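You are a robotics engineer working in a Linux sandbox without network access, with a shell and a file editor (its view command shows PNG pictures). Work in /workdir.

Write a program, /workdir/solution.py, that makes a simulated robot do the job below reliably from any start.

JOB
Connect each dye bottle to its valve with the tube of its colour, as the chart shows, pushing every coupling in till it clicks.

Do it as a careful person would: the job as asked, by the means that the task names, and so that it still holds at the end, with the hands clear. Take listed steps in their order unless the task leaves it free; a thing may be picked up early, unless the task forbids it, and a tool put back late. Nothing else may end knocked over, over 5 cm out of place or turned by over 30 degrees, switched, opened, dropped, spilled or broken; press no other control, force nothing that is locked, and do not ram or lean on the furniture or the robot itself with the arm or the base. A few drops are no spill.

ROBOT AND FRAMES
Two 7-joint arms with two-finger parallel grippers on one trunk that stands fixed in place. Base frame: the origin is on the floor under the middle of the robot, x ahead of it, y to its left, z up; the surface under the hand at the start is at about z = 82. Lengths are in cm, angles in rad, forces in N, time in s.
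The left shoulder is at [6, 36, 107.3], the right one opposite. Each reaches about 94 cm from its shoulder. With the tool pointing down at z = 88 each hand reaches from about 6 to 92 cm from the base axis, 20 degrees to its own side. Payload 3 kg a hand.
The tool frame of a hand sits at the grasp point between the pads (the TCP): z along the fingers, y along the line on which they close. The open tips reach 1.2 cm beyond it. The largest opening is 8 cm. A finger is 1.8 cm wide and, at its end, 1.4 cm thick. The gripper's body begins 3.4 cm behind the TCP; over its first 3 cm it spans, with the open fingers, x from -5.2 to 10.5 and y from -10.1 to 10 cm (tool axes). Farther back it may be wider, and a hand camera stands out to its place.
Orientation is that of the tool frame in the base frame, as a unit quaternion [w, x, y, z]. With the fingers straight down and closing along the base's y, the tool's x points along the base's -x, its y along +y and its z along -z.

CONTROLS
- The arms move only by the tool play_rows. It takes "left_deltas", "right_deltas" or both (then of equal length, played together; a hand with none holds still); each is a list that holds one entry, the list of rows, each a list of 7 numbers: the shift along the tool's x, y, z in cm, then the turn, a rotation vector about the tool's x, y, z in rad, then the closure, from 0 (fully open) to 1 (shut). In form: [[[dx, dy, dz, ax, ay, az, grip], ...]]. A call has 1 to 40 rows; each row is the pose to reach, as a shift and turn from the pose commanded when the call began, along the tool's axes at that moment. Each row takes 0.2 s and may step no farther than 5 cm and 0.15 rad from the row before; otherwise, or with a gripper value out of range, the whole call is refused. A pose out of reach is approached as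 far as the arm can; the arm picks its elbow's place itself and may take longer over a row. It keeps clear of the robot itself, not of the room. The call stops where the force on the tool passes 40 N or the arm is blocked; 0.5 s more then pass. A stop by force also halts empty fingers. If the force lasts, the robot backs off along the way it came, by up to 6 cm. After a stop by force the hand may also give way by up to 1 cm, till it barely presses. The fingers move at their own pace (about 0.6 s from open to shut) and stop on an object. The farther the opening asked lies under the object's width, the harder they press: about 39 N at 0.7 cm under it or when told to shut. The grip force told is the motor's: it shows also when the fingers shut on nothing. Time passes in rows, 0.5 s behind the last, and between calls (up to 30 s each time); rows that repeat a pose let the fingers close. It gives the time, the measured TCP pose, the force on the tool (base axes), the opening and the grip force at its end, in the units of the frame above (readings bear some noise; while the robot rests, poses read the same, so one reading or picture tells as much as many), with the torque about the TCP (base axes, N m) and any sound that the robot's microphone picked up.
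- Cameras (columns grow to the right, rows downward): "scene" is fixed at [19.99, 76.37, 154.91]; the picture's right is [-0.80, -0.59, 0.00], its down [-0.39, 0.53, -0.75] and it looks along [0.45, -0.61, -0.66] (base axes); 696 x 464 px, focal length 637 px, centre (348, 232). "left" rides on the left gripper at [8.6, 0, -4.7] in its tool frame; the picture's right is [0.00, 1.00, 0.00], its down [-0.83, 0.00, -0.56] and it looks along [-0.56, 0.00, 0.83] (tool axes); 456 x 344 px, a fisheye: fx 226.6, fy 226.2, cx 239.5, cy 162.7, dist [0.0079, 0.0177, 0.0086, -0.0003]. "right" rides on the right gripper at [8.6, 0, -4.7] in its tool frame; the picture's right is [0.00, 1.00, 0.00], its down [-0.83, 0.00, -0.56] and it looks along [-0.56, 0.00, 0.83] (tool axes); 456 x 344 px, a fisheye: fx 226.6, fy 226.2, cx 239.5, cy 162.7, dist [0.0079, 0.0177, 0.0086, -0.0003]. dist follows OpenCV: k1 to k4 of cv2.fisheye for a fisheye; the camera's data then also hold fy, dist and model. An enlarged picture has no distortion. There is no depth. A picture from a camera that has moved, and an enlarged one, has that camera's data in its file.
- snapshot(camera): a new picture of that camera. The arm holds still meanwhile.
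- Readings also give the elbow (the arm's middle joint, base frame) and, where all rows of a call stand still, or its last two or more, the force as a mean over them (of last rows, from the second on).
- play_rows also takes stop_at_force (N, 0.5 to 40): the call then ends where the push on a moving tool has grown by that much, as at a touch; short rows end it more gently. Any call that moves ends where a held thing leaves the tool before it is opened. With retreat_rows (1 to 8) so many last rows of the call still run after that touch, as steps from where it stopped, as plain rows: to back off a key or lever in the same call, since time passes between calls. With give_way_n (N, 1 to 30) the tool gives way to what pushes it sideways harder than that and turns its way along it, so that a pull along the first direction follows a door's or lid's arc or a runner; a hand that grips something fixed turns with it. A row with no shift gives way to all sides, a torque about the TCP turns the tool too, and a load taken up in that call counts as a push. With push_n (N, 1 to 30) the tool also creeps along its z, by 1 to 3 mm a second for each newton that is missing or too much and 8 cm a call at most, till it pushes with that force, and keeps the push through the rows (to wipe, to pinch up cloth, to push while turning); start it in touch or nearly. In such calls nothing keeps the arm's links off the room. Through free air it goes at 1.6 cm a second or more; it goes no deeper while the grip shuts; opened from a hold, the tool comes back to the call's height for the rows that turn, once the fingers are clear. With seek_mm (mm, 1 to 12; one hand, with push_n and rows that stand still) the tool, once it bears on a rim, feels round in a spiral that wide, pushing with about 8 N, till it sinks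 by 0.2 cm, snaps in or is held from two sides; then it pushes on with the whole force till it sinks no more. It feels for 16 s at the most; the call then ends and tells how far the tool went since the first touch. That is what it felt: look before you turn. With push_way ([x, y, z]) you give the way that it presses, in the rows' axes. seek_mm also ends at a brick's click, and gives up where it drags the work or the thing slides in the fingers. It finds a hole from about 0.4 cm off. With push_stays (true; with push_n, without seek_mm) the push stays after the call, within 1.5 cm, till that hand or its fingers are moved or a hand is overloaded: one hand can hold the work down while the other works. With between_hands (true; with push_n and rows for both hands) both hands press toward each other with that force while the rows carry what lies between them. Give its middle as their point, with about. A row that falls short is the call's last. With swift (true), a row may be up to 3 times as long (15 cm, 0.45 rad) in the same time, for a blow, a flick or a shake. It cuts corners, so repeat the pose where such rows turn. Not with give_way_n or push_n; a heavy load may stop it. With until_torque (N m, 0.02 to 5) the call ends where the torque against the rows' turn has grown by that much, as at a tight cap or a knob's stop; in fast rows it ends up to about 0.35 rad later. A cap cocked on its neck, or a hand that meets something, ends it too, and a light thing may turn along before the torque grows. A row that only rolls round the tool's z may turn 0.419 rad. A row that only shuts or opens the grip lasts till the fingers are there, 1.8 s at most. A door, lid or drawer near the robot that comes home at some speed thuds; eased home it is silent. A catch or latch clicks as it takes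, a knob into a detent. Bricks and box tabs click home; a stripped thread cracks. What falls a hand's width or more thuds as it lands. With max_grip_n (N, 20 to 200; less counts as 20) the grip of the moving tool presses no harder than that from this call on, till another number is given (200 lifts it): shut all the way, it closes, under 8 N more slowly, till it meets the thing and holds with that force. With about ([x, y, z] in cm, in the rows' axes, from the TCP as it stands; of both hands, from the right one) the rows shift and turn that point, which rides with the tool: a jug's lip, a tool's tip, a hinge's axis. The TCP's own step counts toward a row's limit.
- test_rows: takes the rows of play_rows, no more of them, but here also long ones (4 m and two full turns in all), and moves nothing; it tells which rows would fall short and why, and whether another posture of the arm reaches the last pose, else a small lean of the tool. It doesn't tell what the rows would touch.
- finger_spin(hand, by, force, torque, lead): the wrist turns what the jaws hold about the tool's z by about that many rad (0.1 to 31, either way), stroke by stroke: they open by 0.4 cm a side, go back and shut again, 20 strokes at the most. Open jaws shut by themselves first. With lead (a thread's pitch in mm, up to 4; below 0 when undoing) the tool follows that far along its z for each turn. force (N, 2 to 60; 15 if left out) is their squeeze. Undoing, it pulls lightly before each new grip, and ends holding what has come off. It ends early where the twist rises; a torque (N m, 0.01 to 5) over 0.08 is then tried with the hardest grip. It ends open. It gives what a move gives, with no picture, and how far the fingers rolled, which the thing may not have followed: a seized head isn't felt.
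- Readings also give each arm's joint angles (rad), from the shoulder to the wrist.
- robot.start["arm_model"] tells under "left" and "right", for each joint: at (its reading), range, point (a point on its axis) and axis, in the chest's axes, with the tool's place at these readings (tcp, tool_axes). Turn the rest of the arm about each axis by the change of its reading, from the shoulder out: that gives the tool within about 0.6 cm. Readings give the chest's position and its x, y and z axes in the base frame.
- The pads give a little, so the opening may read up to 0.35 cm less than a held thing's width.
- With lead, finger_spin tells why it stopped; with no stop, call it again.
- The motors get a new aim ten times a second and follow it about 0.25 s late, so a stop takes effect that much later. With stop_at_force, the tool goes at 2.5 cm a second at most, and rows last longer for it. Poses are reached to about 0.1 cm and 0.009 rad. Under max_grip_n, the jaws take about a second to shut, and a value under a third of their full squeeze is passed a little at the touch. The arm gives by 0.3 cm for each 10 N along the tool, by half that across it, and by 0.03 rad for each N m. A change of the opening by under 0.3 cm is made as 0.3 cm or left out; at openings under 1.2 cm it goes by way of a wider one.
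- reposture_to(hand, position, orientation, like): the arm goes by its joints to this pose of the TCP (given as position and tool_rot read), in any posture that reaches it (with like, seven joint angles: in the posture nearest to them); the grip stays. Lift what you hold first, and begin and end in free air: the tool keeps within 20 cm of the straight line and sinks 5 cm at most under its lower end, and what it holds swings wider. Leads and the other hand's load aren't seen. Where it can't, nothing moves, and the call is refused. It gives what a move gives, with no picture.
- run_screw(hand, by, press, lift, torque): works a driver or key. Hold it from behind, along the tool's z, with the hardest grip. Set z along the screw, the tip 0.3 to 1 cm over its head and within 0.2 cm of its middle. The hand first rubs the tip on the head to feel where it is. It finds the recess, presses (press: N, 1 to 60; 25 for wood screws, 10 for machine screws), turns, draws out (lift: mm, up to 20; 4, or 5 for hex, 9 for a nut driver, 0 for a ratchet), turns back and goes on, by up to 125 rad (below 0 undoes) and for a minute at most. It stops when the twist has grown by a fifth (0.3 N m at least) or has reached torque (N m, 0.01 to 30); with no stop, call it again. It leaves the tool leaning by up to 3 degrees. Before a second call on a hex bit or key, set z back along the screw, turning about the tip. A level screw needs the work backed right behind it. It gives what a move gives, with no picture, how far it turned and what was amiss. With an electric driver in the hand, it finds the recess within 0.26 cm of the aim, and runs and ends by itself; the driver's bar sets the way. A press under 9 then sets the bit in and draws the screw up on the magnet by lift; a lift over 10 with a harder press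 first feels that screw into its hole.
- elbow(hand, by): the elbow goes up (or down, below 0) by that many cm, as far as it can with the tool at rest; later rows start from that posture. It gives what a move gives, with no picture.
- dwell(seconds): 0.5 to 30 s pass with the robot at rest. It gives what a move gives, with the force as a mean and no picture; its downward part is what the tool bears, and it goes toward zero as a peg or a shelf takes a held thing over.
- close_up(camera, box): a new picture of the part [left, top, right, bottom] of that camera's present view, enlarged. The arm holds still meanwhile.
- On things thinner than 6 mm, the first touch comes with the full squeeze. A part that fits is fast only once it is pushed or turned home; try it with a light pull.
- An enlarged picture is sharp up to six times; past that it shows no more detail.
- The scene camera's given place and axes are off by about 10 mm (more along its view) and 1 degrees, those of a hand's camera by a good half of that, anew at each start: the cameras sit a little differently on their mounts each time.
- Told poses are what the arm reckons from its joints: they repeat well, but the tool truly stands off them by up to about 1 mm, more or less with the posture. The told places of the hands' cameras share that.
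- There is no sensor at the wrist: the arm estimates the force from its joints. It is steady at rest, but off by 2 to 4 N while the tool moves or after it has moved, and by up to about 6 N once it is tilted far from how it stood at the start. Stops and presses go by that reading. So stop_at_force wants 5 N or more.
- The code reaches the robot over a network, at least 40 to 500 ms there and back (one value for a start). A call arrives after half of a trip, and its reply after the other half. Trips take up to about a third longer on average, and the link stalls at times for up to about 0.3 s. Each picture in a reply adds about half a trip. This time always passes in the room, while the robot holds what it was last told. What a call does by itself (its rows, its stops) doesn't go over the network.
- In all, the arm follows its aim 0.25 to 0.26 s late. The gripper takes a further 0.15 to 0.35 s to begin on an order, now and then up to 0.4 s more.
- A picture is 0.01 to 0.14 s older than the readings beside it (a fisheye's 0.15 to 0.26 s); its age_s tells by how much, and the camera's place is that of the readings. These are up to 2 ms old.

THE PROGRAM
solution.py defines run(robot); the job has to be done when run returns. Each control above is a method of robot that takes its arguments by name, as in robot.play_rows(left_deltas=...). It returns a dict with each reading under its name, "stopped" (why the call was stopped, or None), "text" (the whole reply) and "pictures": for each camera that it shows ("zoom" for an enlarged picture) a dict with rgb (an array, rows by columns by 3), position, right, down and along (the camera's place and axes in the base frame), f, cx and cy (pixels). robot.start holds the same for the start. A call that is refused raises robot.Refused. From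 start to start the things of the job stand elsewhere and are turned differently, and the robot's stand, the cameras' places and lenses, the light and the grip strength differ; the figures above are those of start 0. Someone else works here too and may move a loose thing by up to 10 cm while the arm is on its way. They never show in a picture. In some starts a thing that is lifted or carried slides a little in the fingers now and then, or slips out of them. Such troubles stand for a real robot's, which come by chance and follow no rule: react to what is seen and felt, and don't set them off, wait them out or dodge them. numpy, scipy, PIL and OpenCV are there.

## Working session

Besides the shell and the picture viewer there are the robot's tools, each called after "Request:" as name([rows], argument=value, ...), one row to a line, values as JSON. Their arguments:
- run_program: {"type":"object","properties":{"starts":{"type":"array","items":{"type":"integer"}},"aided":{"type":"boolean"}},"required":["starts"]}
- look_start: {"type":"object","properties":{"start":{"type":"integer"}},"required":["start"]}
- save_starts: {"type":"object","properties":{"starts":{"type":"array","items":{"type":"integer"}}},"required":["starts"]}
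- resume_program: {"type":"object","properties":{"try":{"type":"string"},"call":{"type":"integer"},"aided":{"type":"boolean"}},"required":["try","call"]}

Start 0 reads:
time: 0.0
left_position: [53.97, 31.09, 110.03]
left_tool_rot: [0.0, 0.0, 1.0, 0.0]
left_contact_force: [0.0, 0.0, 0.0]
left_torque: [0.0, 0.0, 0.0]
left_gripper_width: 7.99
left_grip_force: 0.0
left_joint angles: [0.003, -0.218, 0.093, 2.236, 0.023, 1.124, 0.084]
left_elbow: [7.19, 35.2, 139.92]
right_position: [59.45, -14.06, 117.96]
right_tool_rot: [0.0, 0.001, 1.0, 0.0]
right_contact_force: [0.0, 0.0, 0.0]
right_torque: [0.0, 0.0, 0.0]
right_gripper_width: 7.99
right_grip_force: 0.0
right_joint angles: [0.312, 0.047, 0.079, 1.731, -0.003, 1.363, 0.393]
right_elbow: [14.99, -32.42, 138.5]
chest position: [0.0, -0.01, 107.3]
chest axes: [[1.0, -0.0004, 0.0], [0.0004, 1.0, 0.0], [0.0, 0.0, 1.0]]
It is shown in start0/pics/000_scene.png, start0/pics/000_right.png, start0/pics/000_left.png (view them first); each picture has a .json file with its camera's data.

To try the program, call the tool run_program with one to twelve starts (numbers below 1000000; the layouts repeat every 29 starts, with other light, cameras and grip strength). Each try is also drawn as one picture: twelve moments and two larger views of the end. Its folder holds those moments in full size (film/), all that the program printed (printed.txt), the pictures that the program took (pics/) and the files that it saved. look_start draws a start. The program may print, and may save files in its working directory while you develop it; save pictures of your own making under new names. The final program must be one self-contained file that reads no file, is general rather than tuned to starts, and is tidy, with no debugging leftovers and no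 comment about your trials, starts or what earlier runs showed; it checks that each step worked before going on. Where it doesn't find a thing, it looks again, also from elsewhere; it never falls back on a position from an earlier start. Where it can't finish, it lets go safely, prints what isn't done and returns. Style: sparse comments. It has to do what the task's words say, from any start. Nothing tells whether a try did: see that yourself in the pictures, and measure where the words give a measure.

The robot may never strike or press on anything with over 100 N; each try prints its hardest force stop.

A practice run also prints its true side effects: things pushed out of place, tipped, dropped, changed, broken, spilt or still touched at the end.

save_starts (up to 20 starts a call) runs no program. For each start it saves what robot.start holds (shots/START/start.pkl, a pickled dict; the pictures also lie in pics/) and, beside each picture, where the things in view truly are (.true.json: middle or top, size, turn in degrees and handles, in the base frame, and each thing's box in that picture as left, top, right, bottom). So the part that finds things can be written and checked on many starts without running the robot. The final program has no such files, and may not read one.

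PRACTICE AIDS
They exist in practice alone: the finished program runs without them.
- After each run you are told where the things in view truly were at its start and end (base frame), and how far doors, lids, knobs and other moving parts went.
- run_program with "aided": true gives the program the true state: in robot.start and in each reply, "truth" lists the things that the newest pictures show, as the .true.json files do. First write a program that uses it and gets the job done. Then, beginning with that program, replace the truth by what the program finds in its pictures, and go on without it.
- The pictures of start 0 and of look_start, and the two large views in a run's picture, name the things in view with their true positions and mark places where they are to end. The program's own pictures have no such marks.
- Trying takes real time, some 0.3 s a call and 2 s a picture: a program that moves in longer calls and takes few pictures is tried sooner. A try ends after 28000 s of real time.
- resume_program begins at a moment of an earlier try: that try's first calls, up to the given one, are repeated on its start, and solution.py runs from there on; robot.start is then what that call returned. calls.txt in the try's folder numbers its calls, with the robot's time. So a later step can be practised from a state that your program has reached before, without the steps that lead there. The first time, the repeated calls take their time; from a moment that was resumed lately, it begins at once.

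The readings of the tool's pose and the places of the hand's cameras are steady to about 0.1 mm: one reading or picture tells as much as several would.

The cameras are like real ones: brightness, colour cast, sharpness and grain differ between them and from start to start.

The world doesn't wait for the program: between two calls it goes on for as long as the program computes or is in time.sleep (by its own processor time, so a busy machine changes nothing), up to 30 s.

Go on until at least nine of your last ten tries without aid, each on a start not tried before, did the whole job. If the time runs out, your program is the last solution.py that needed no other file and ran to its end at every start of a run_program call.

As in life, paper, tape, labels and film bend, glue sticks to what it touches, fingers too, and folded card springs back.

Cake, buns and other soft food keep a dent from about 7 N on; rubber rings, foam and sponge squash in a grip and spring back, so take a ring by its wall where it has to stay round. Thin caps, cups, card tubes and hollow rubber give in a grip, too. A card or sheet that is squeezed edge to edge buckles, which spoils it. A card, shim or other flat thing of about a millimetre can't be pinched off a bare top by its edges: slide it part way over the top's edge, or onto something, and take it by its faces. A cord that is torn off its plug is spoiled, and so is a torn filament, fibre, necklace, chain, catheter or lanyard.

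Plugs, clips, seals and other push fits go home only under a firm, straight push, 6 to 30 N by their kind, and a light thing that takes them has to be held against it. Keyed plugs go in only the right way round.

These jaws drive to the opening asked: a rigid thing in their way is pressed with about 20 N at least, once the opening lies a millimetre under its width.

```bash
cd /workdir; ls -laR . | head -50; cat start0/pics/*.json; nproc; free -g; python3 -V
```

```text
.:
total 16
drwxr-xr-x  4 agent agent 4096 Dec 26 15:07 .
drwxr-xr-x 22 root  root  4096 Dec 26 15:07 ..
drwxr-xr-x  2 agent agent 4096 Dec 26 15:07 pics
drwxr-xr-x  3 agent agent 4096 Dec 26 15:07 start0

./pics:
total 8
drwxr-xr-x 2 agent agent 4096 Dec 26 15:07 .
drwxr-xr-x 4 agent agent 4096 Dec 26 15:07 ..

./start0:
total 12
drwxr-xr-x 3 agent agent 4096 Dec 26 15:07 .
drwxr-xr-x 4 agent agent 4096 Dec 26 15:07 ..
drwxr-xr-x 2 agent agent 4096 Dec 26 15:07 pics

./start0/pics:
total 1064
drwxr-xr-x 2 agent agent   4096 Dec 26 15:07 .
drwxr-xr-x 3 agent agent   4096 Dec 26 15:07 ..
-rw-r--r-- 1 agent agent    271 Jan  1  1970 000_left.json
-rw-r--r-- 1 agent agent 272442 Jan  1  1970 000_left.png
-rw-r--r-- 1 agent agent    272 Jan  1  1970 000_right.json
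-rw-r--r-- 1 agent agent 274881 Jan  1  1970 000_right.png
-rw-r--r-- 1 agent agent    196 Jan  1  1970 000_scene.json
-rw-r--r-- 1 agent agent 515498 Jan  1  1970 000_scene.png
{"position": [45.44, 31.11, 114.86], "right": [0.0006, 1.0, -0.0002], "down": [0.8267, -0.0003, 0.5626], "along": [0.5626, -0.0005, -0.8267], "f": 226.6, "cx": 239.5, "cy": 162.7, "fy": 226.2, "dist": [0.0079, 0.0177, 0.0086, -0.0003], "model": "fisheye", "age_s": 0.227}{"position": [51.03, -14.02, 122.66], "right": [0.0008, 1.0, -0.0002], "down": [0.8263, -0.0005, 0.5631], "along": [0.5631, -0.0006, -0.8263], "f": 226.6, "cx": 239.5, "cy": 162.7, "fy": 226.2, "dist": [0.0079, 0.0177, 0.0086, -0.0003], "model": "fisheye", "age_s": 0.221}{"position": [19.99, 76.37, 154.91], "right": [-0.8048, -0.5935, 0.0], "down": [-0.3904, 0.5294, -0.7532], "along": [0.447, -0.6062, -0.6578], "f": 637.4, "cx": 348.0, "cy": 232.0, "age_s": 0.033}2
               total        used        free      shared  buff/cache   available
Mem:               3           0           3           0           0           3
Swap:              0           0           0
Python 3.13.15
```

View /workdir/start0/pics/000_scene.png

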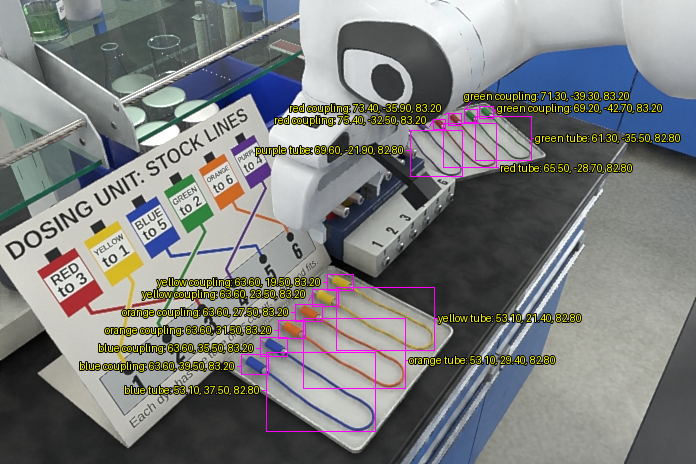

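View /workdir/start0/pics/000_right.png

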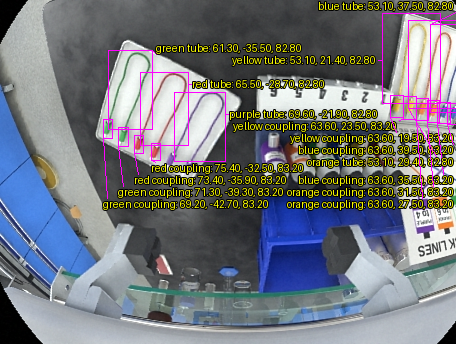

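View /workdir/start0/pics/000_left.png

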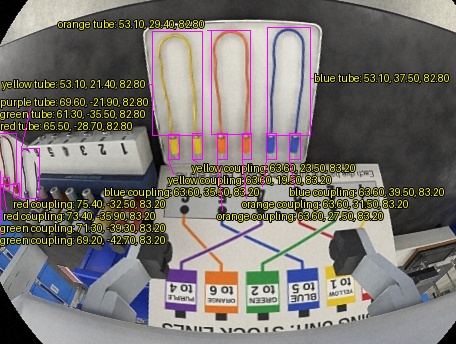

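Request:
save_starts(starts=[0,1,2,3,4,5,6,7,8,9,10,11,12,13,14,15,16,17,18,19])

```text
shots/0: start.pkl, pics/000_scene.true.json, pics/000_right.true.json, pics/000_left.true.json
shots/1: start.pkl, pics/000_scene.true.json, pics/000_right.true.json, pics/000_left.true.json
shots/2: start.pkl, pics/000_scene.true.json, pics/000_right.true.json, pics/000_left.true.json
shots/3: start.pkl, pics/000_scene.true.json, pics/000_right.true.json, pics/000_left.true.json
shots/4: start.pkl, pics/000_scene.true.json, pics/000_right.true.json, pics/000_left.true.json
shots/5: start.pkl, pics/000_scene.true.json, pics/000_right.true.json, pics/000_left.true.json
shots/6: start.pkl, pics/000_scene.true.json, pics/000_right.true.json, pics/000_left.true.json
shots/7: start.pkl, pics/000_scene.true.json, pics/000_right.true.json, pics/000_left.true.json
shots/8: start.pkl, pics/000_scene.true.json, pics/000_right.true.json, pics/000_left.true.json
shots/9: start.pkl, pics/000_scene.true.json, pics/000_right.true.json, pics/000_left.true.json
shots/10: start.pkl, pics/000_scene.true.json, pics/000_right.true.json, pics/000_left.true.json
shots/11: start.pkl, pics/000_scene.true.json, pics/000_right.true.json, pics/000_left.true.json
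shots/12: start.pkl, pics/000_scene.true.json, pics/000_right.true.json, pics/000_left.true.json
shots/13: start.pkl, pics/000_scene.true.json, pics/000_right.true.json, pics/000_left.true.json
shots/14: start.pkl, pics/000_scene.true.json, pics/000_right.true.json, pics/000_left.true.json
shots/15: start.pkl, pics/000_scene.true.json, pics/000_right.true.json, pics/000_left.true.json
shots/16: start.pkl, pics/000_scene.true.json, pics/000_right.true.json, pics/000_left.true.json
shots/17: start.pkl, pics/000_scene.true.json, pics/000_right.true.json, pics/000_left.true.json
shots/18: start.pkl, pics/000_scene.true.json, pics/000_right.true.json, pics/000_left.true.json
shots/19: start.pkl, pics/000_scene.true.json, pics/000_right.true.json, pics/000_left.true.json
```

Request:
look_start(start=1)

```text
time: 0.0
left_position: [56.44, 28.01, 112.08]
left_tool_rot: [0.0, 0.001, 1.0, 0.0]
left_contact_force: [0.0, 0.0, 0.0]
left_torque: [0.0, 0.0, 0.0]
left_gripper_width: 8.0
left_grip_force: 0.0
left_joint angles: [0.096, -0.147, 0.058, 2.107, 0.009, 1.18, 0.148]
left_elbow: [9.48, 35.2, 139.79]
right_position: [59.6, -21.59, 111.93]
right_tool_rot: [0.0, 0.0, 1.0, 0.0]
right_contact_force: [0.0, 0.0, 0.0]
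right_torque: [0.0, 0.0, 0.0]
right_gripper_width: 8.0
right_grip_force: 0.1
right_joint angles: [0.182, -0.01, 0.082, 1.955, 0.0, 1.197, 0.264]
right_elbow: [13.71, -33.9, 138.99]
chest position: [0.0, -0.03, 107.32]
chest axes: [[1.0, -0.0004, 0.0], [0.0004, 1.0, 0.0], [0.0, 0.0, 1.0]]
pictures: runs/002_start1/pics/000_scene.png, runs/002_start1/pics/000_right.png, runs/002_start1/pics/000_left.png
```

Request:
save_starts(starts=[20,21,22,23,24,25,26,27,28])

```text
shots/20: start.pkl, pics/000_scene.true.json, pics/000_right.true.json, pics/000_left.true.json
shots/21: start.pkl, pics/000_scene.true.json, pics/000_right.true.json, pics/000_left.true.json
shots/22: start.pkl, pics/000_scene.true.json, pics/000_right.true.json, pics/000_left.true.json
shots/23: start.pkl, pics/000_scene.true.json, pics/000_right.true.json, pics/000_left.true.json
shots/24: start.pkl, pics/000_scene.true.json, pics/000_right.true.json, pics/000_left.true.json
shots/25: start.pkl, pics/000_scene.true.json, pics/000_right.true.json, pics/000_left.true.json
shots/26: start.pkl, pics/000_scene.true.json, pics/000_right.true.json, pics/000_left.true.json
shots/27: start.pkl, pics/000_scene.true.json, pics/000_right.true.json, pics/000_left.true.json
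shots/28: start.pkl, pics/000_scene.true.json, pics/000_right.true.json, pics/000_left.true.json
```

```bash
cd /workdir; ls shots/0 shots/0/pics; cat shots/0/pics/000_scene.true.json; echo; cat shots/0/pics/000_right.true.json; python3 -c "
import pickle
d=pickle.load(open('shots/0/start.pkl','rb'))
for k,v in d.items():
    if k!='pictures': print(k, ':', v)
for k,v in d['pictures'].items(): print(k, {a:(b if a!='rgb' else b.shape) for a,b in v.items()})
"; pip list 2>/dev/null
```

```text
shots/0:
pics
start.pkl

shots/0/pics:
000_left.json
000_left.png
000_left.true.json
000_right.json
000_right.png
000_right.true.json
000_scene.json
000_scene.png
000_scene.true.json
{"time_s": 0.0, "things": [{"name": "red tube", "centre": [65.5, -28.7, 82.8], "corners": [[71.5, -34.8, 83.2], [73.6, -31.4, 83.2], [60.4, -24.0, 82.7], [59.0, -26.8, 82.7]], "top_z": 83.2, "box": [443, 123, 496, 167]}, {"name": "red coupling", "centre": [75.4, -32.5, 83.2], "size": [1.4, 1.4, 4.7], "yaw": -122.0, "tilt": 90, "foot_top_z": [82.5, 83.9], "box": [433, 119, 445, 129]}, {"name": "red coupling", "centre": [73.4, -35.9, 83.2], "size": [1.4, 1.4, 4.7], "yaw": -122.0, "tilt": 90, "foot_top_z": [82.5, 83.9], "box": [448, 113, 461, 125]}, {"name": "yellow tube", "centre": [53.1, 21.4, 82.8], "corners": [[46.5, 19.6, 82.7], [61.4, 19.5, 83.2], [61.4, 23.5, 83.2], [46.3, 22.9, 82.7]], "top_z": 83.2, "box": [336, 287, 434, 350]}, {"name": "yellow coupling", "centre": [63.6, 23.5, 83.2], "size": [1.4, 1.4, 4.7], "yaw": -90.0, "tilt": 90, "foot_top_z": [82.5, 83.9], "box": [312, 289, 338, 306]}, {"name": "yellow coupling", "centre": [63.6, 19.5, 83.2], "size": [1.4, 1.4, 4.7], "yaw": -90.0, "tilt": 90, "foot_top_z": [82.5, 83.9], "box": [327, 274, 353, 290]}, {"name": "blue tube", "centre": [53.1, 37.5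, 82.8], "corners": [[45.6, 36.2, 82.7], [61.4, 35.5, 83.2], [61.4, 39.5, 83.2], [45.8, 38.8, 82.7]], "top_z": 83.2, "box": [266, 352, 375, 431]}, {"name": "blue coupling", "centre": [63.6, 39.5, 83.2], "size": [1.4, 1.4, 4.7], "yaw": -90.0, "tilt": 90, "foot_top_z": [82.5, 83.9], "box": [241, 354, 268, 374]}, {"name": "blue coupling", "centre": [63.6, 35.5, 83.2], "size": [1.4, 1.4, 4.7], "yaw": -90.0, "tilt": 90, "foot_top_z": [82.5, 83.9], "box": [260, 337, 287, 356]}, {"name": "green tube", "centre": [61.3, -35.5, 82.8], "corners": [[67.3, -41.6, 83.2], [69.4, -38.2, 83.2], [56.2, -30.6, 82.7], [54.5, -33.8, 82.7]], "top_z": 83.2, "box": [475, 116, 531, 160]}, {"name": "green coupling", "centre": [71.3, -39.3, 83.2], "size": [1.4, 1.4, 4.7], "yaw": -122.0, "tilt": 90, "foot_top_z": [82.5, 83.9], "box": [464, 109, 477, 122]}, {"name": "green coupling", "centre": [69.2, -42.7, 83.2], "size": [1.4, 1.4, 4.7], "yaw": -122.0, "tilt": 90, "foot_top_z": [82.5, 83.9], "box": [479, 106, 493, 118]}, {"name": "orange tube", "centre": [53.1, 29.4, 82.8], "corners": [[46.5, 27.6, 82.7], [61.4, 27.5, 83.2], [61.4, 31.5, 83.2], [46.3, 30.9, 82.7]], "top_z": 83.2, "box": [303, 318, 405, 388]}, {"name": "orange coupling", "centre": [63.6, 31.5, 83.2], "size": [1.4, 1.4, 4.7], "yaw": -90.0, "tilt": 90, "foot_top_z": [82.5, 83.9], "box": [278, 320, 305, 338]}, {"name": "orange coupling", "centre": [63.6, 27.5, 83.2], "size": [1.4, 1.4, 4.7], "yaw": -90.0, "tilt": 90, "foot_top_z": [82.5, 83.9], "box": [295, 304, 322, 321]}, {"name": "purple tube", "centre": [69.6, -21.9, 82.8], "corners": [[75.7, -27.9, 83.2], [77.8, -24.5, 83.2], [64.6, -17.2, 82.7], [63.1, -20.1, 82.7]], "top_z": 83.2, "box": [410, 130, 462, 176]}]}
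{"time_s": 0.0, "things": [{"name": "red tube", "centre": [65.5, -28.7, 82.8], "corners": [[71.5, -34.8, 83.2], [73.6, -31.4, 83.2], [60.4, -24.0, 82.7], [59.0, -26.8, 82.7]], "top_z": 83.2, "box": [140, 72, 188, 145]}, {"name": "red coupling", "centre": [75.4, -32.5, 83.2], "size": [1.4, 1.4, 4.7], "yaw": -122.0, "tilt": 90, "foot_top_z": [82.5, 83.9], "box": [151, 143, 160, 160]}, {"name": "red coupling", "centre": [73.4, -35.9, 83.2], "size": [1.4, 1.4, 4.7], "yaw": -122.0, "tilt": 90, "foot_top_z": [82.5, 83.9], "box": [134, 135, 143, 153]}, {"name": "yellow tube", "centre": [53.1, 21.4, 82.8], "corners": [[46.5, 19.6, 82.7], [61.4, 19.5, 83.2], [61.4, 23.5, 83.2], [46.3, 22.9, 82.7]], "top_z": 83.2, "box": [382, 13, 440, 103]}, {"name": "yellow coupling", "centre": [63.6, 23.5, 83.2], "size": [1.4, 1.4, 4.7], "yaw": -90.0, "tilt": 90, "foot_top_z": [82.5, 83.9], "box": [403, 96, 416, 119]}, {"name": "yellow coupling", "centre": [63.6, 19.5, 83.2], "size": [1.4, 1.4, 4.7], "yaw": -90.0, "tilt": 90, "foot_top_z": [82.5, 83.9], "box": [390, 95, 403, 117]}, {"name": "blue tube", "centre": [53.1, 37.5, 82.8], "corners": [[45.6, 36.2, 82.7], [61.4, 35.5, 83.2], [61.4, 39.5, 83.2], [45.8, 38.8, 82.7]], "top_z": 83.2, "box": [430, 24, 485, 112]}, {"name": "blue coupling", "centre": [63.6, 39.5, 83.2], "size": [1.4, 1.4, 4.7], "yaw": -90.0, "tilt": 90, "foot_top_z": [82.5, 83.9], "box": [447, 103, 459, 124]}, {"name": "blue coupling", "centre": [63.6, 35.5, 83.2], "size": [1.4, 1.4, 4.7], "yaw": -90.0, "tilt": 90, "foot_top_z": [82.5, 83.9], "box": [437, 102, 450, 123]}, {"name": "green tube", "centre": [61.3, -35.5, 82.8], "corners": [[67.3, -41.6, 83.2], [69.4, -38.2, 83.2], [56.2, -30.6, 82.7], [54.5, -33.8, 82.7]], "top_z": 83.2, "box": [108, 50, 152, 129]}, {"name": "green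 coupling", "centre": [71.3, -39.3, 83.2], "size": [1.4, 1.4, 4.7], "yaw": -122.0, "tilt": 90, "foot_top_z": [82.5, 83.9], "box": [118, 127, 128, 146]}, {"name": "green coupling", "centre": [69.2, -42.7, 83.2], "size": [1.4, 1.4, 4.7], "yaw": -122.0, "tilt": 90, "foot_top_z": [82.5, 83.9], "box": [103, 119, 112, 138]}, {"name": "orange tube", "centre": [53.1, 29.4, 82.8], "corners": [[46.5, 27.6, 82.7], [61.4, 27.5, 83.2], [61.4, 31.5, 83.2], [46.3, 30.9, 82.7]], "top_z": 83.2, "box": [408, 20, 464, 108]}, {"name": "orange coupling", "centre": [63.6, 31.5, 83.2], "size": [1.4, 1.4, 4.7], "yaw": -90.0, "tilt": 90, "foot_top_z": [82.5, 83.9], "box": [427, 100, 439, 122]}, {"name": "orange coupling", "centre": [63.6, 27.5, 83.2], "size": [1.4, 1.4, 4.7], "yaw": -90.0, "tilt": 90, "foot_top_z": [82.5, 83.9], "box": [416, 98, 428, 120]}, {"name": "purple tube", "centre": [69.6, -21.9, 82.8], "corners": [[75.7, -27.9, 83.2], [77.8, -24.5, 83.2], [64.6, -17.2, 82.7], [63.1, -20.1, 82.7]], "top_z": 83.2, "box": [174, 92, 225, 161]}]}stopped : None
text : time: 0.0
left_position: [53.97, 31.09, 110.03]
left_tool_rot: [0.0, 0.0, 1.0, 0.0]
left_contact_force: [0.0, 0.0, 0.0]
left_torque: [0.0, 0.0, 0.0]
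left_gripper_width: 7.99
left_grip_force: 0.0
left_joint angles: [0.003, -0.218, 0.093, 2.236, 0.023, 1.124, 0.084]
left_elbow: [7.19, 35.2, 139.92]
right_position: [59.45, -14.06, 117.96]
right_tool_rot: [0.0, 0.001, 1.0, 0.0]
right_contact_force: [0.0, 0.0, 0.0]
right_torque: [0.0, 0.0, 0.0]
right_gripper_width: 7.99
right_grip_force: 0.0
right_joint angles: [0.312, 0.047, 0.079, 1.731, -0.003, 1.363, 0.393]
right_elbow: [14.99, -32.42, 138.5]
chest position: [0.0, -0.01, 107.3]
chest axes: [[1.0, -0.0004, 0.0], [0.0004, 1.0, 0.0], [0.0, 0.0, 1.0]]
time : 0.0
left_position : [53.97, 31.09, 110.03]
left_tool_rot : [0.0, 0.0, 1.0, 0.0]
left_contact_force : [0.0, 0.0, 0.0]
left_torque : [0.0, 0.0, 0.0]
left_gripper_width : 7.99
left_grip_force : 0.0
left_joint angles : [0.003, -0.218, 0.093, 2.236, 0.023, 1.124, 0.084]
left_elbow : [7.19, 35.2, 139.92]
right_position : [59.45, -14.06, 117.96]
right_tool_rot : [0.0, 0.001, 1.0, 0.0]
right_contact_force : [0.0, 0.0, 0.0]
right_torque : [0.0, 0.0, 0.0]
right_gripper_width : 7.99
right_grip_force : 0.0
right_joint angles : [0.312, 0.047, 0.079, 1.731, -0.003, 1.363, 0.393]
right_elbow : [14.99, -32.42, 138.5]
chest position : [0.0, -0.01, 107.3]
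chest axes : [[1.0, -0.0004, 0.0], [0.0004, 1.0, 0.0], [0.0, 0.0, 1.0]]
arm_model : {'left': {'at': [0.00279, -0.21799, 0.09303, 2.23559, 0.02234, 1.12347, 0.08343], 'range': [[-2.86234, 2.86234], [-1.72788, 1.72788], [-2.86234, 2.86234], [0.10472, 3.03687], [-2.86234, 2.86234], [-0.57596, 3.12414], [-3.64774, 2.07694]], 'point': [[6.0, 36.0, 0.0], [6.0, 36.0, 0.0], [-0.83, 36.02, 30.85], [7.19, 35.23, 32.63], [45.22, 31.85, 23.44], [45.22, 31.85, 23.44], [53.99, 31.11, 12.74]], 'axis': [[0.0, 0.0, -1.0], [0.0027, 1.0, 0.0], [0.2162, -0.0006, -0.9763], [0.0934, 0.9954, 0.0201], [-0.8983, 0.0755, 0.4329], [0.0837, 0.9965, -0.0001], [0.0004, 0.0001, 1.0]], 'slides': [False, False, False, False, False, False, False], 'tcp': [53.98, 31.11, 2.74], 'tool_axes': [[-1.0, 0.0004, 0.0004], [0.0004, 1.0, -0.0001], [-0.0004, -0.0001, -1.0]]}, 'right': {'at': [0.31241, 0.04677, 0.07924, 1.73172, -0.00384, 1.3631, 0.39305], 'range': [[-2.86234, 2.86234], [-1.72788, 1.72788], [-2.86234, 2.86234], [0.10472, 3.03687], [-2.86234, 2.86234], [-0.57596, 3.12414], [-3.64774, 2.07694]], 'point': [[6.0, -36.0, 0.0], [6.0, -36.0, 0.0], [7.4, -35.55, 31.57], [15.02, -32.4, 31.18], [51.32, -17.41, 31.34], [51.32, -17.41, 31.34], [59.46, -14.04, 20.65]], 'axis': [[0.0, 0.0, 1.0], [-0.3074, 0.9516, 0.0], [0.0445, 0.0144, 0.9989], [-0.3818, 0.9243, 0.0037], [0.9041, 0.3743, -0.206], [-0.3825, 0.924, -0.0001], [0.0002, 0.0, -1.0]], 'slides': [False, False, False, False, False, False, False], 'tcp': [59.46, -14.04, 10.65], 'tool_axes': [[-1.0, 0.0005, -0.0002], [0.0005, 1.0, 0.0], [0.0002, 0.0, -1.0]]}}
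scene {'position': array([ 19.99,  76.37, 154.91]), 'right': array([-0.8048, -0.5935,  0.    ]), 'down': array([-0.3904,  0.5294, -0.7532]), 'along': array([ 0.447 , -0.6062, -0.6578]), 'f': 637.4, 'cx': 348.0, 'cy': 232.0, 'age_s': 0.033, 'rgb': (464, 696, 3)}
right {'position': array([ 51.03, -14.02, 122.66]), 'right': array([ 8.e-04,  1.e+00, -2.e-04]), 'down': array([ 8.263e-01, -5.000e-04,  5.631e-01]), 'along': array([ 5.631e-01, -6.000e-04, -8.263e-01]), 'f': 226.6, 'cx': 239.5, 'cy': 162.7, 'fy': 226.2, 'dist': array([ 0.0079,  0.0177,  0.0086, -0.0003]), 'model': 'fisheye', 'age_s': 0.221, 'rgb': (344, 456, 3)}
left {'position': array([ 45.44,  31.11, 114.86]), 'right': array([ 6.e-04,  1.e+00, -2.e-04]), 'down': array([ 8.267e-01, -3.000e-04,  5.626e-01]), 'along': array([ 5.626e-01, -5.000e-04, -8.267e-01]), 'f': 226.6, 'cx': 239.5, 'cy': 162.7, 'fy': 226.2, 'dist': array([ 0.0079,  0.0177,  0.0086, -0.0003]), 'model': 'fisheye', 'age_s': 0.227, 'rgb': (344, 456, 3)}
```

```bash
cd /workdir; python3 -c "
import numpy,scipy,cv2,PIL; print(numpy.__version__,scipy.__version__,cv2.__version__,PIL.__version__)
import pickle, numpy as np
from PIL import Image
for cam,sc in (('scene',1),):
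  for g in range(5):
    ims=[]
    for s in range(g*6,min(29,g*6+6)):
        d=pickle.load(open(f'shots/{s}/start.pkl','rb'))
        im=d['pictures'][cam]['rgb'].copy()
        cv2.putText(im,str(s),(5,30),0,1,(255,0,0),2)
        ims.append(im)
    while len(ims)<6: ims.append(ims[0]*0)
    Image.fromarray(np.vstack([np.hstack(ims[:3]),np.hstack(ims[3:])])).save(f'pics/m_{cam}{g}.png')
"; fc-list | head; python3 -c "import matplotlib" ; python3 -c "import torch"; python3 -c "import sklearn"
```

```text
2.3.5 1.16.1 4.12.0 12.3.0bash: fc-list: command not found
Traceback (most recent call last):
  File "<string>", line 1, in <module>
    import matplotlib
ModuleNotFoundError: No module named 'matplotlib'
Traceback (most recent call last):
  File "<string>", line 1, in <module>
    import torch
ModuleNotFoundError: No module named 'torch'
Traceback (most recent call last):
  File "<string>", line 1, in <module>
    import sklearn
ModuleNotFoundError: No module named 'sklearn'
```

View /workdir/pics/m_scene0.png

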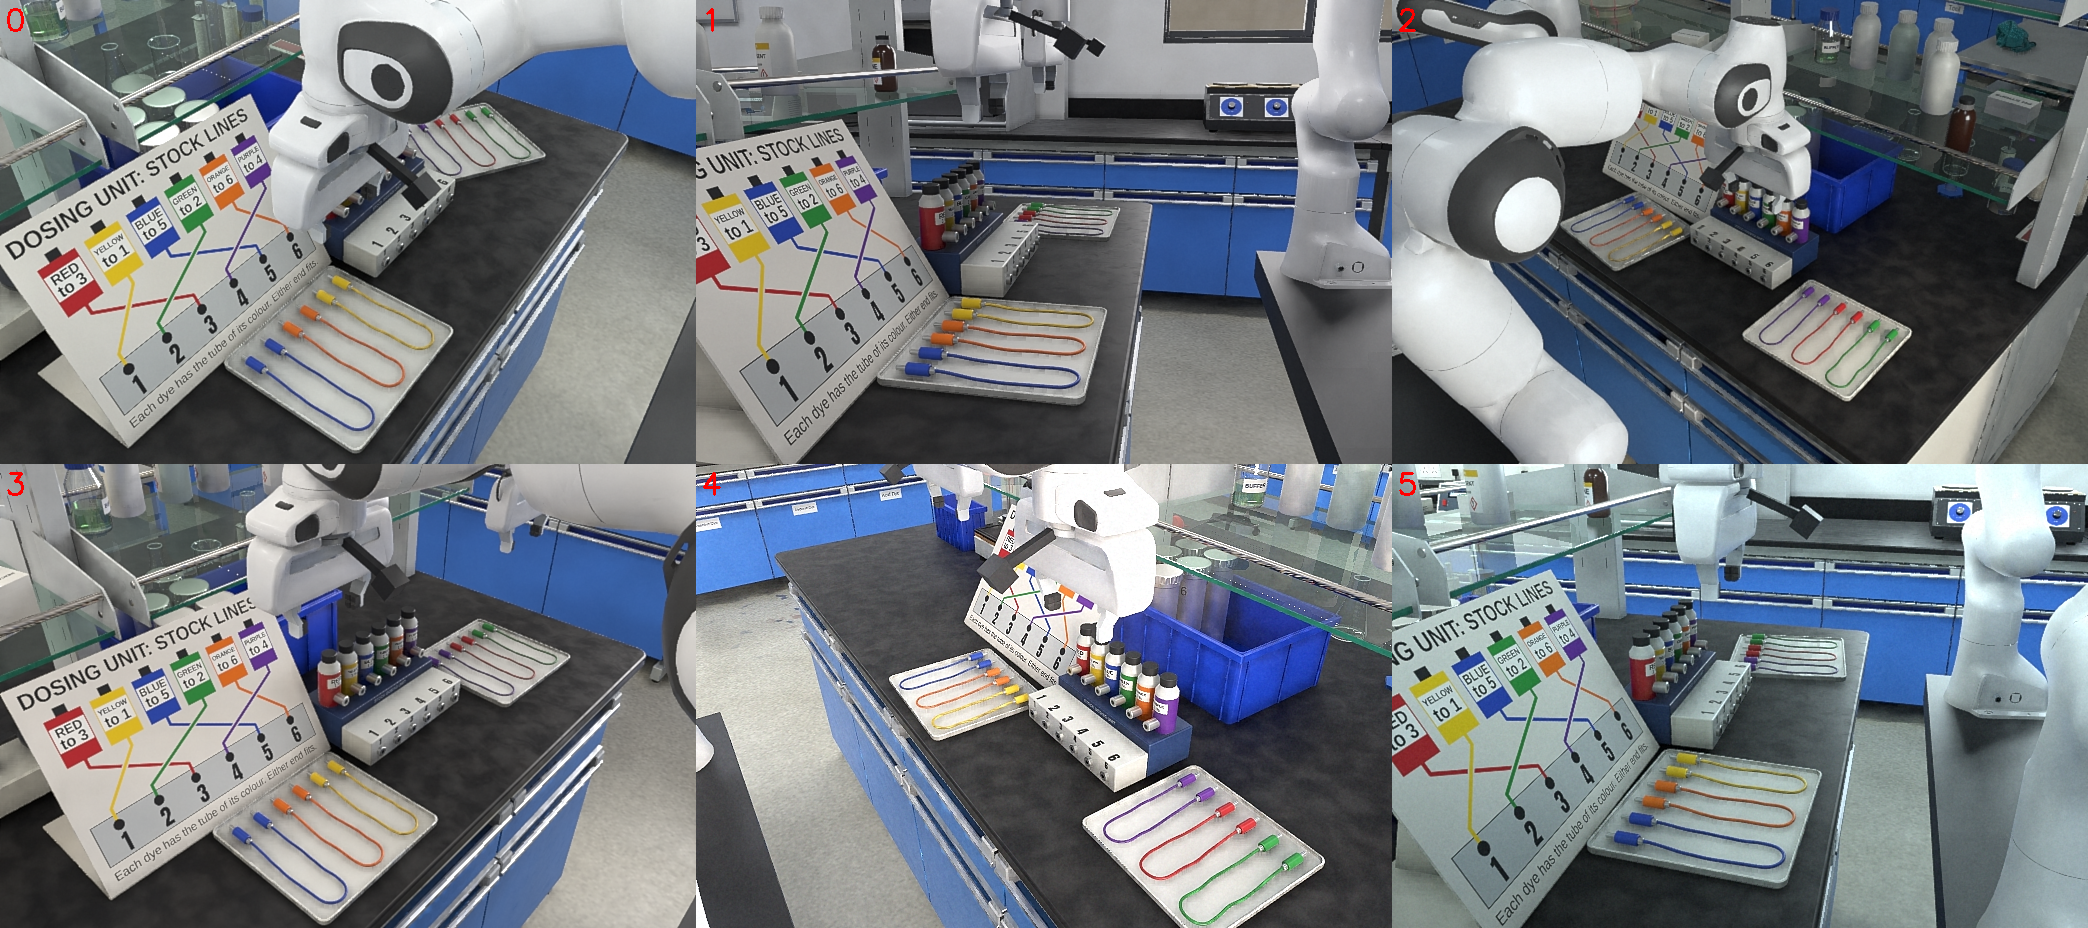

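View /workdir/pics/m_scene1.png

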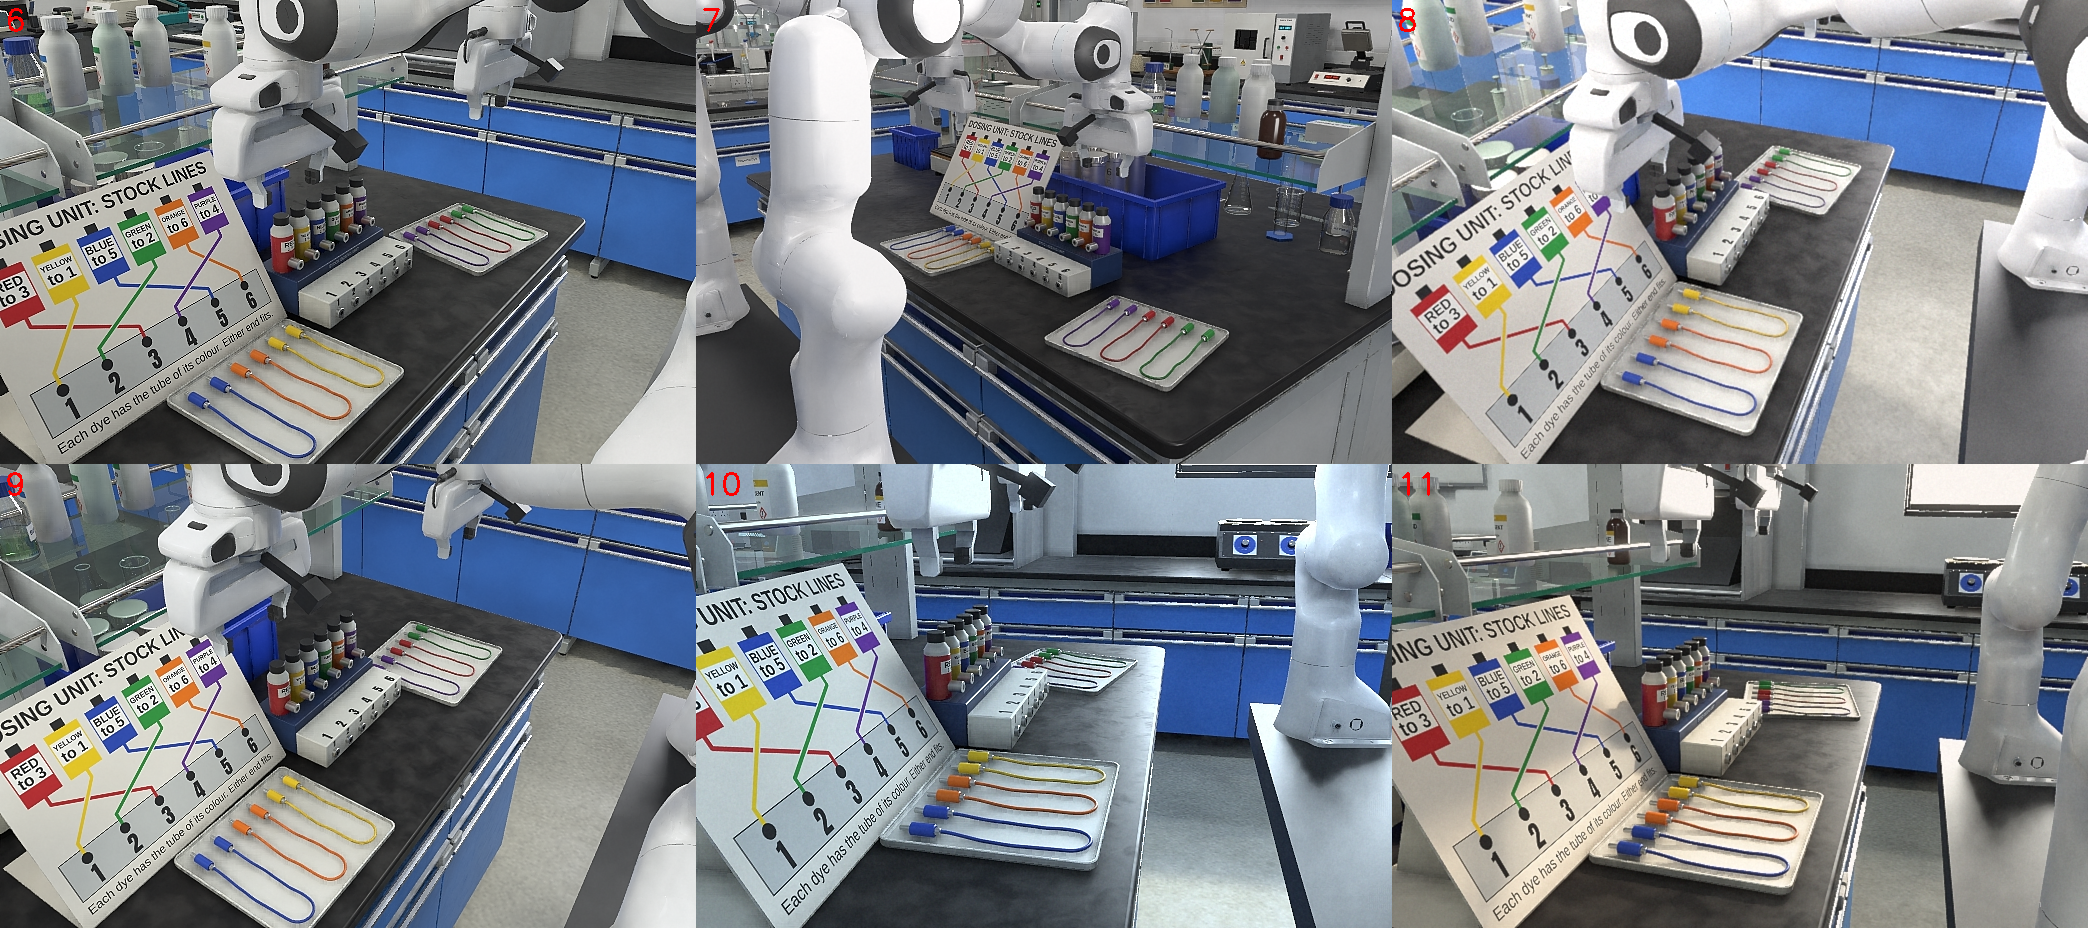

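```bash
cd /workdir; python3 -c "
import json,pickle,glob
import numpy as np
from PIL import Image
for s in range(29):
    T={}
    names=set()
    for c in ('scene','left','right'):
        for t in json.load(open(f'shots/{s}/pics/000_{c}.true.json'))['things']:
            names.add(t['name'])
            if 'coupling' in t['name']:
                T.setdefault(t['name'].split()[0],set()).add((t['centre'][0],t['centre'][1],t['centre'][2],t['yaw']))
    d=pickle.load(open(f'shots/{s}/start.pkl','rb'))
    print(s,[ (k[0],sorted(T[k],key=lambda a:a[1])[0]) for k in ('blue','yellow','purple','green') if k in T], [n for n in names if 'coupl' not in n and 'tube' not in n], d['chest position'])
ims=[Image.open(f'pics/m_scene{g}.png').resize((1392,619)) for g in (2,3,4)]
Image.fromarray(np.vstack([np.array(i) for i in ims])).save('pics/m_rest.png')
"
```

```text
0 [('b', (63.6, 35.5, 83.2, -90.0)), ('y', (63.6, 19.5, 83.2, -90.0)), ('g', (69.2, -42.7, 83.2, -122.0))] [] [0.0, -0.01, 107.3]
1 [('b', (63.6, 30.5, 83.2, -90.0)), ('y', (63.6, 14.5, 83.2, -90.0)), ('g', (66.7, -46.0, 83.2, -90.0))] [] [0.0, -0.03, 107.32]
2 [('b', (67.9, 25.2, 83.2, -94.0)), ('y', (66.8, 9.2, 83.2, -94.0)), ('g', (72.0, -48.0, 83.2, -87.0))] [] [-0.0, -0.02, 107.29]
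3 [('b', (68.6, 30.5, 83.2, -90.0)), ('y', (68.6, 14.5, 83.2, -90.0)), ('g', (75.7, -43.1, 83.2, -92.0))] [] [0.01, 0.02, 107.31]
4 [('b', (66.9, 20.6, 83.2, -92.0)), ('y', (66.5, 4.6, 83.2, -92.0)), ('g', (76.0, -50.5, 83.2, -90.0))] [] [0.01, -0.01, 107.29]
5 [('b', (53.2, 35.7, 83.2, -92.0)), ('y', (52.6, 19.7, 83.2, -92.0)), ('g', (54.8, -39.2, 83.2, -83.0))] [] [-0.01, -0.01, 107.29]
6 [('b', (63.6, 30.5, 83.2, -90.0)), ('y', (63.6, 14.5, 83.2, -90.0)), ('g', (63.3, -45.7, 83.2, -100.0))] [] [-0.03, 0.0, 107.28]
7 [('b', (63.6, 25.5, 83.2, -90.0)), ('y', (63.6, 9.5, 83.2, -90.0)), ('g', (67.9, -49.5, 83.2, -79.0))] [] [-0.0, 0.0, 107.27]
8 [('b', (63.5, 25.5, 83.2, -90.0)), ('y', (63.5, 9.5, 83.2, -90.0)), ('g', (65.4, -48.2, 83.2, -97.0))] [] [-0.0, -0.02, 107.29]
9 [('b', (63.1, 42.4, 83.2, -91.0)), ('y', (62.7, 26.4, 83.2, -91.0)), ('g', (68.6, -30.8, 83.2, -90.0))] [] [0.0, 0.0, 107.3]
10 [('b', (58.6, 25.5, 83.2, -90.0)), ('y', (58.6, 9.5, 83.2, -90.0)), ('g', (59.7, -49.3, 83.2, -104.0))] [] [-0.01, 0.0, 107.32]
11 [('b', (53.5, 25.5, 83.2, -90.0)), ('y', (53.5, 9.5, 83.2, -90.0)), ('g', (55.9, -48.6, 83.2, -78.0))] [] [0.01, -0.01, 107.3]
12 [('b', (57.7, 25.7, 83.2, -94.0)), ('y', (56.7, 9.7, 83.2, -94.0)), ('g', (66.6, -52.2, 83.2, -90.0))] [] [-0.0, 0.01, 107.29]
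13 [('b', (53.1, 44.5, 83.2, -93.0)), ('y', (52.3, 28.6, 83.2, -93.0)), ('g', (56.3, -30.8, 83.2, -89.0))] [] [0.0, 0.0, 107.3]
14 [('b', (57.6, 21.3, 83.2, -91.0)), ('y', (57.3, 5.3, 83.2, -91.0)), ('g', (64.1, -54.2, 83.2, -95.0))] [] [-0.0, 0.0, 107.3]
15 [('b', (63.5, 30.5, 83.2, -90.0)), ('y', (63.5, 14.5, 83.2, -90.0)), ('g', (69.7, -44.5, 83.2, -97.0))] [] [0.01, 0.01, 107.3]
16 [('b', (68.5, 35.7, 83.2, -90.0)), ('y', (68.4, 19.7, 83.2, -90.0)), ('g', (71.5, -35.9, 83.2, -90.0))] [] [0.0, 0.01, 107.31]
17 [('b', (63.6, 35.5, 83.2, -90.0)), ('y', (63.6, 19.5, 83.2, -90.0)), ('g', (70.9, -43.7, 83.2, -100.0))] [] [-0.01, 0.01, 107.29]
18 [('b', (73.1, 20.5, 83.2, -91.0)), ('y', (72.9, 4.5, 83.2, -91.0)), ('g', (88.1, -55.9, 83.2, -77.0))] [] [-0.02, 0.01, 107.29]
19 [('b', (58.6, 30.5, 83.2, -90.0)), ('y', (58.6, 14.5, 83.2, -90.0)), ('g', (60.0, -46.2, 83.2, -109.0))] [] [0.0, 0.01, 107.3]
20 [('b', (72.2, 32.6, 83.2, -91.0)), ('y', (71.8, 16.6, 83.2, -91.0)), ('g', (81.2, -45.8, 83.2, -80.0))] [] [0.02, -0.0, 107.31]
21 [('b', (57.9, 30.1, 83.2, -91.0)), ('y', (57.6, 14.1, 83.2, -91.0)), ('g', (60.4, -47.8, 83.2, -120.0))] [] [0.01, 0.0, 107.29]
22 [('b', (58.6, 25.5, 83.2, -90.0)), ('y', (58.6, 9.5, 83.2, -90.0)), ('g', (66.7, -48.9, 83.2, -95.0))] [] [-0.0, 0.01, 107.29]
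23 [('b', (58.6, 25.5, 83.2, -90.0)), ('y', (58.6, 9.5, 83.2, -90.0)), ('g', (61.2, -47.4, 83.2, -83.0))] [] [0.0, 0.0, 107.31]
24 [('b', (57.6, 26.6, 83.2, -91.0)), ('y', (57.4, 10.6, 83.2, -91.0)), ('g', (66.0, -45.6, 83.2, -91.0))] [] [-0.02, 0.03, 107.31]
25 [('b', (63.6, 30.5, 83.2, -90.0)), ('y', (63.6, 14.5, 83.2, -90.0)), ('g', (69.2, -47.0, 83.2, -93.0))] [] [-0.0, 0.0, 107.3]
26 [('b', (57.9, 20.6, 83.2, -93.0)), ('y', (57.2, 4.6, 83.2, -93.0)), ('g', (70.7, -49.7, 83.2, -68.0))] [] [0.0, -0.0, 107.28]
27 [('b', (72.4, 31.2, 83.2, -91.0)), ('y', (72.0, 15.2, 83.2, -91.0)), ('g', (81.7, -44.1, 83.2, -92.0))] [] [-0.0, -0.01, 107.29]
28 [('b', (58.5, 35.5, 83.2, -90.0)), ('y', (58.5, 19.5, 83.2, -90.0)), ('g', (61.3, -42.3, 83.2, -102.0))] [] [0.01, 0.01, 107.3]
```

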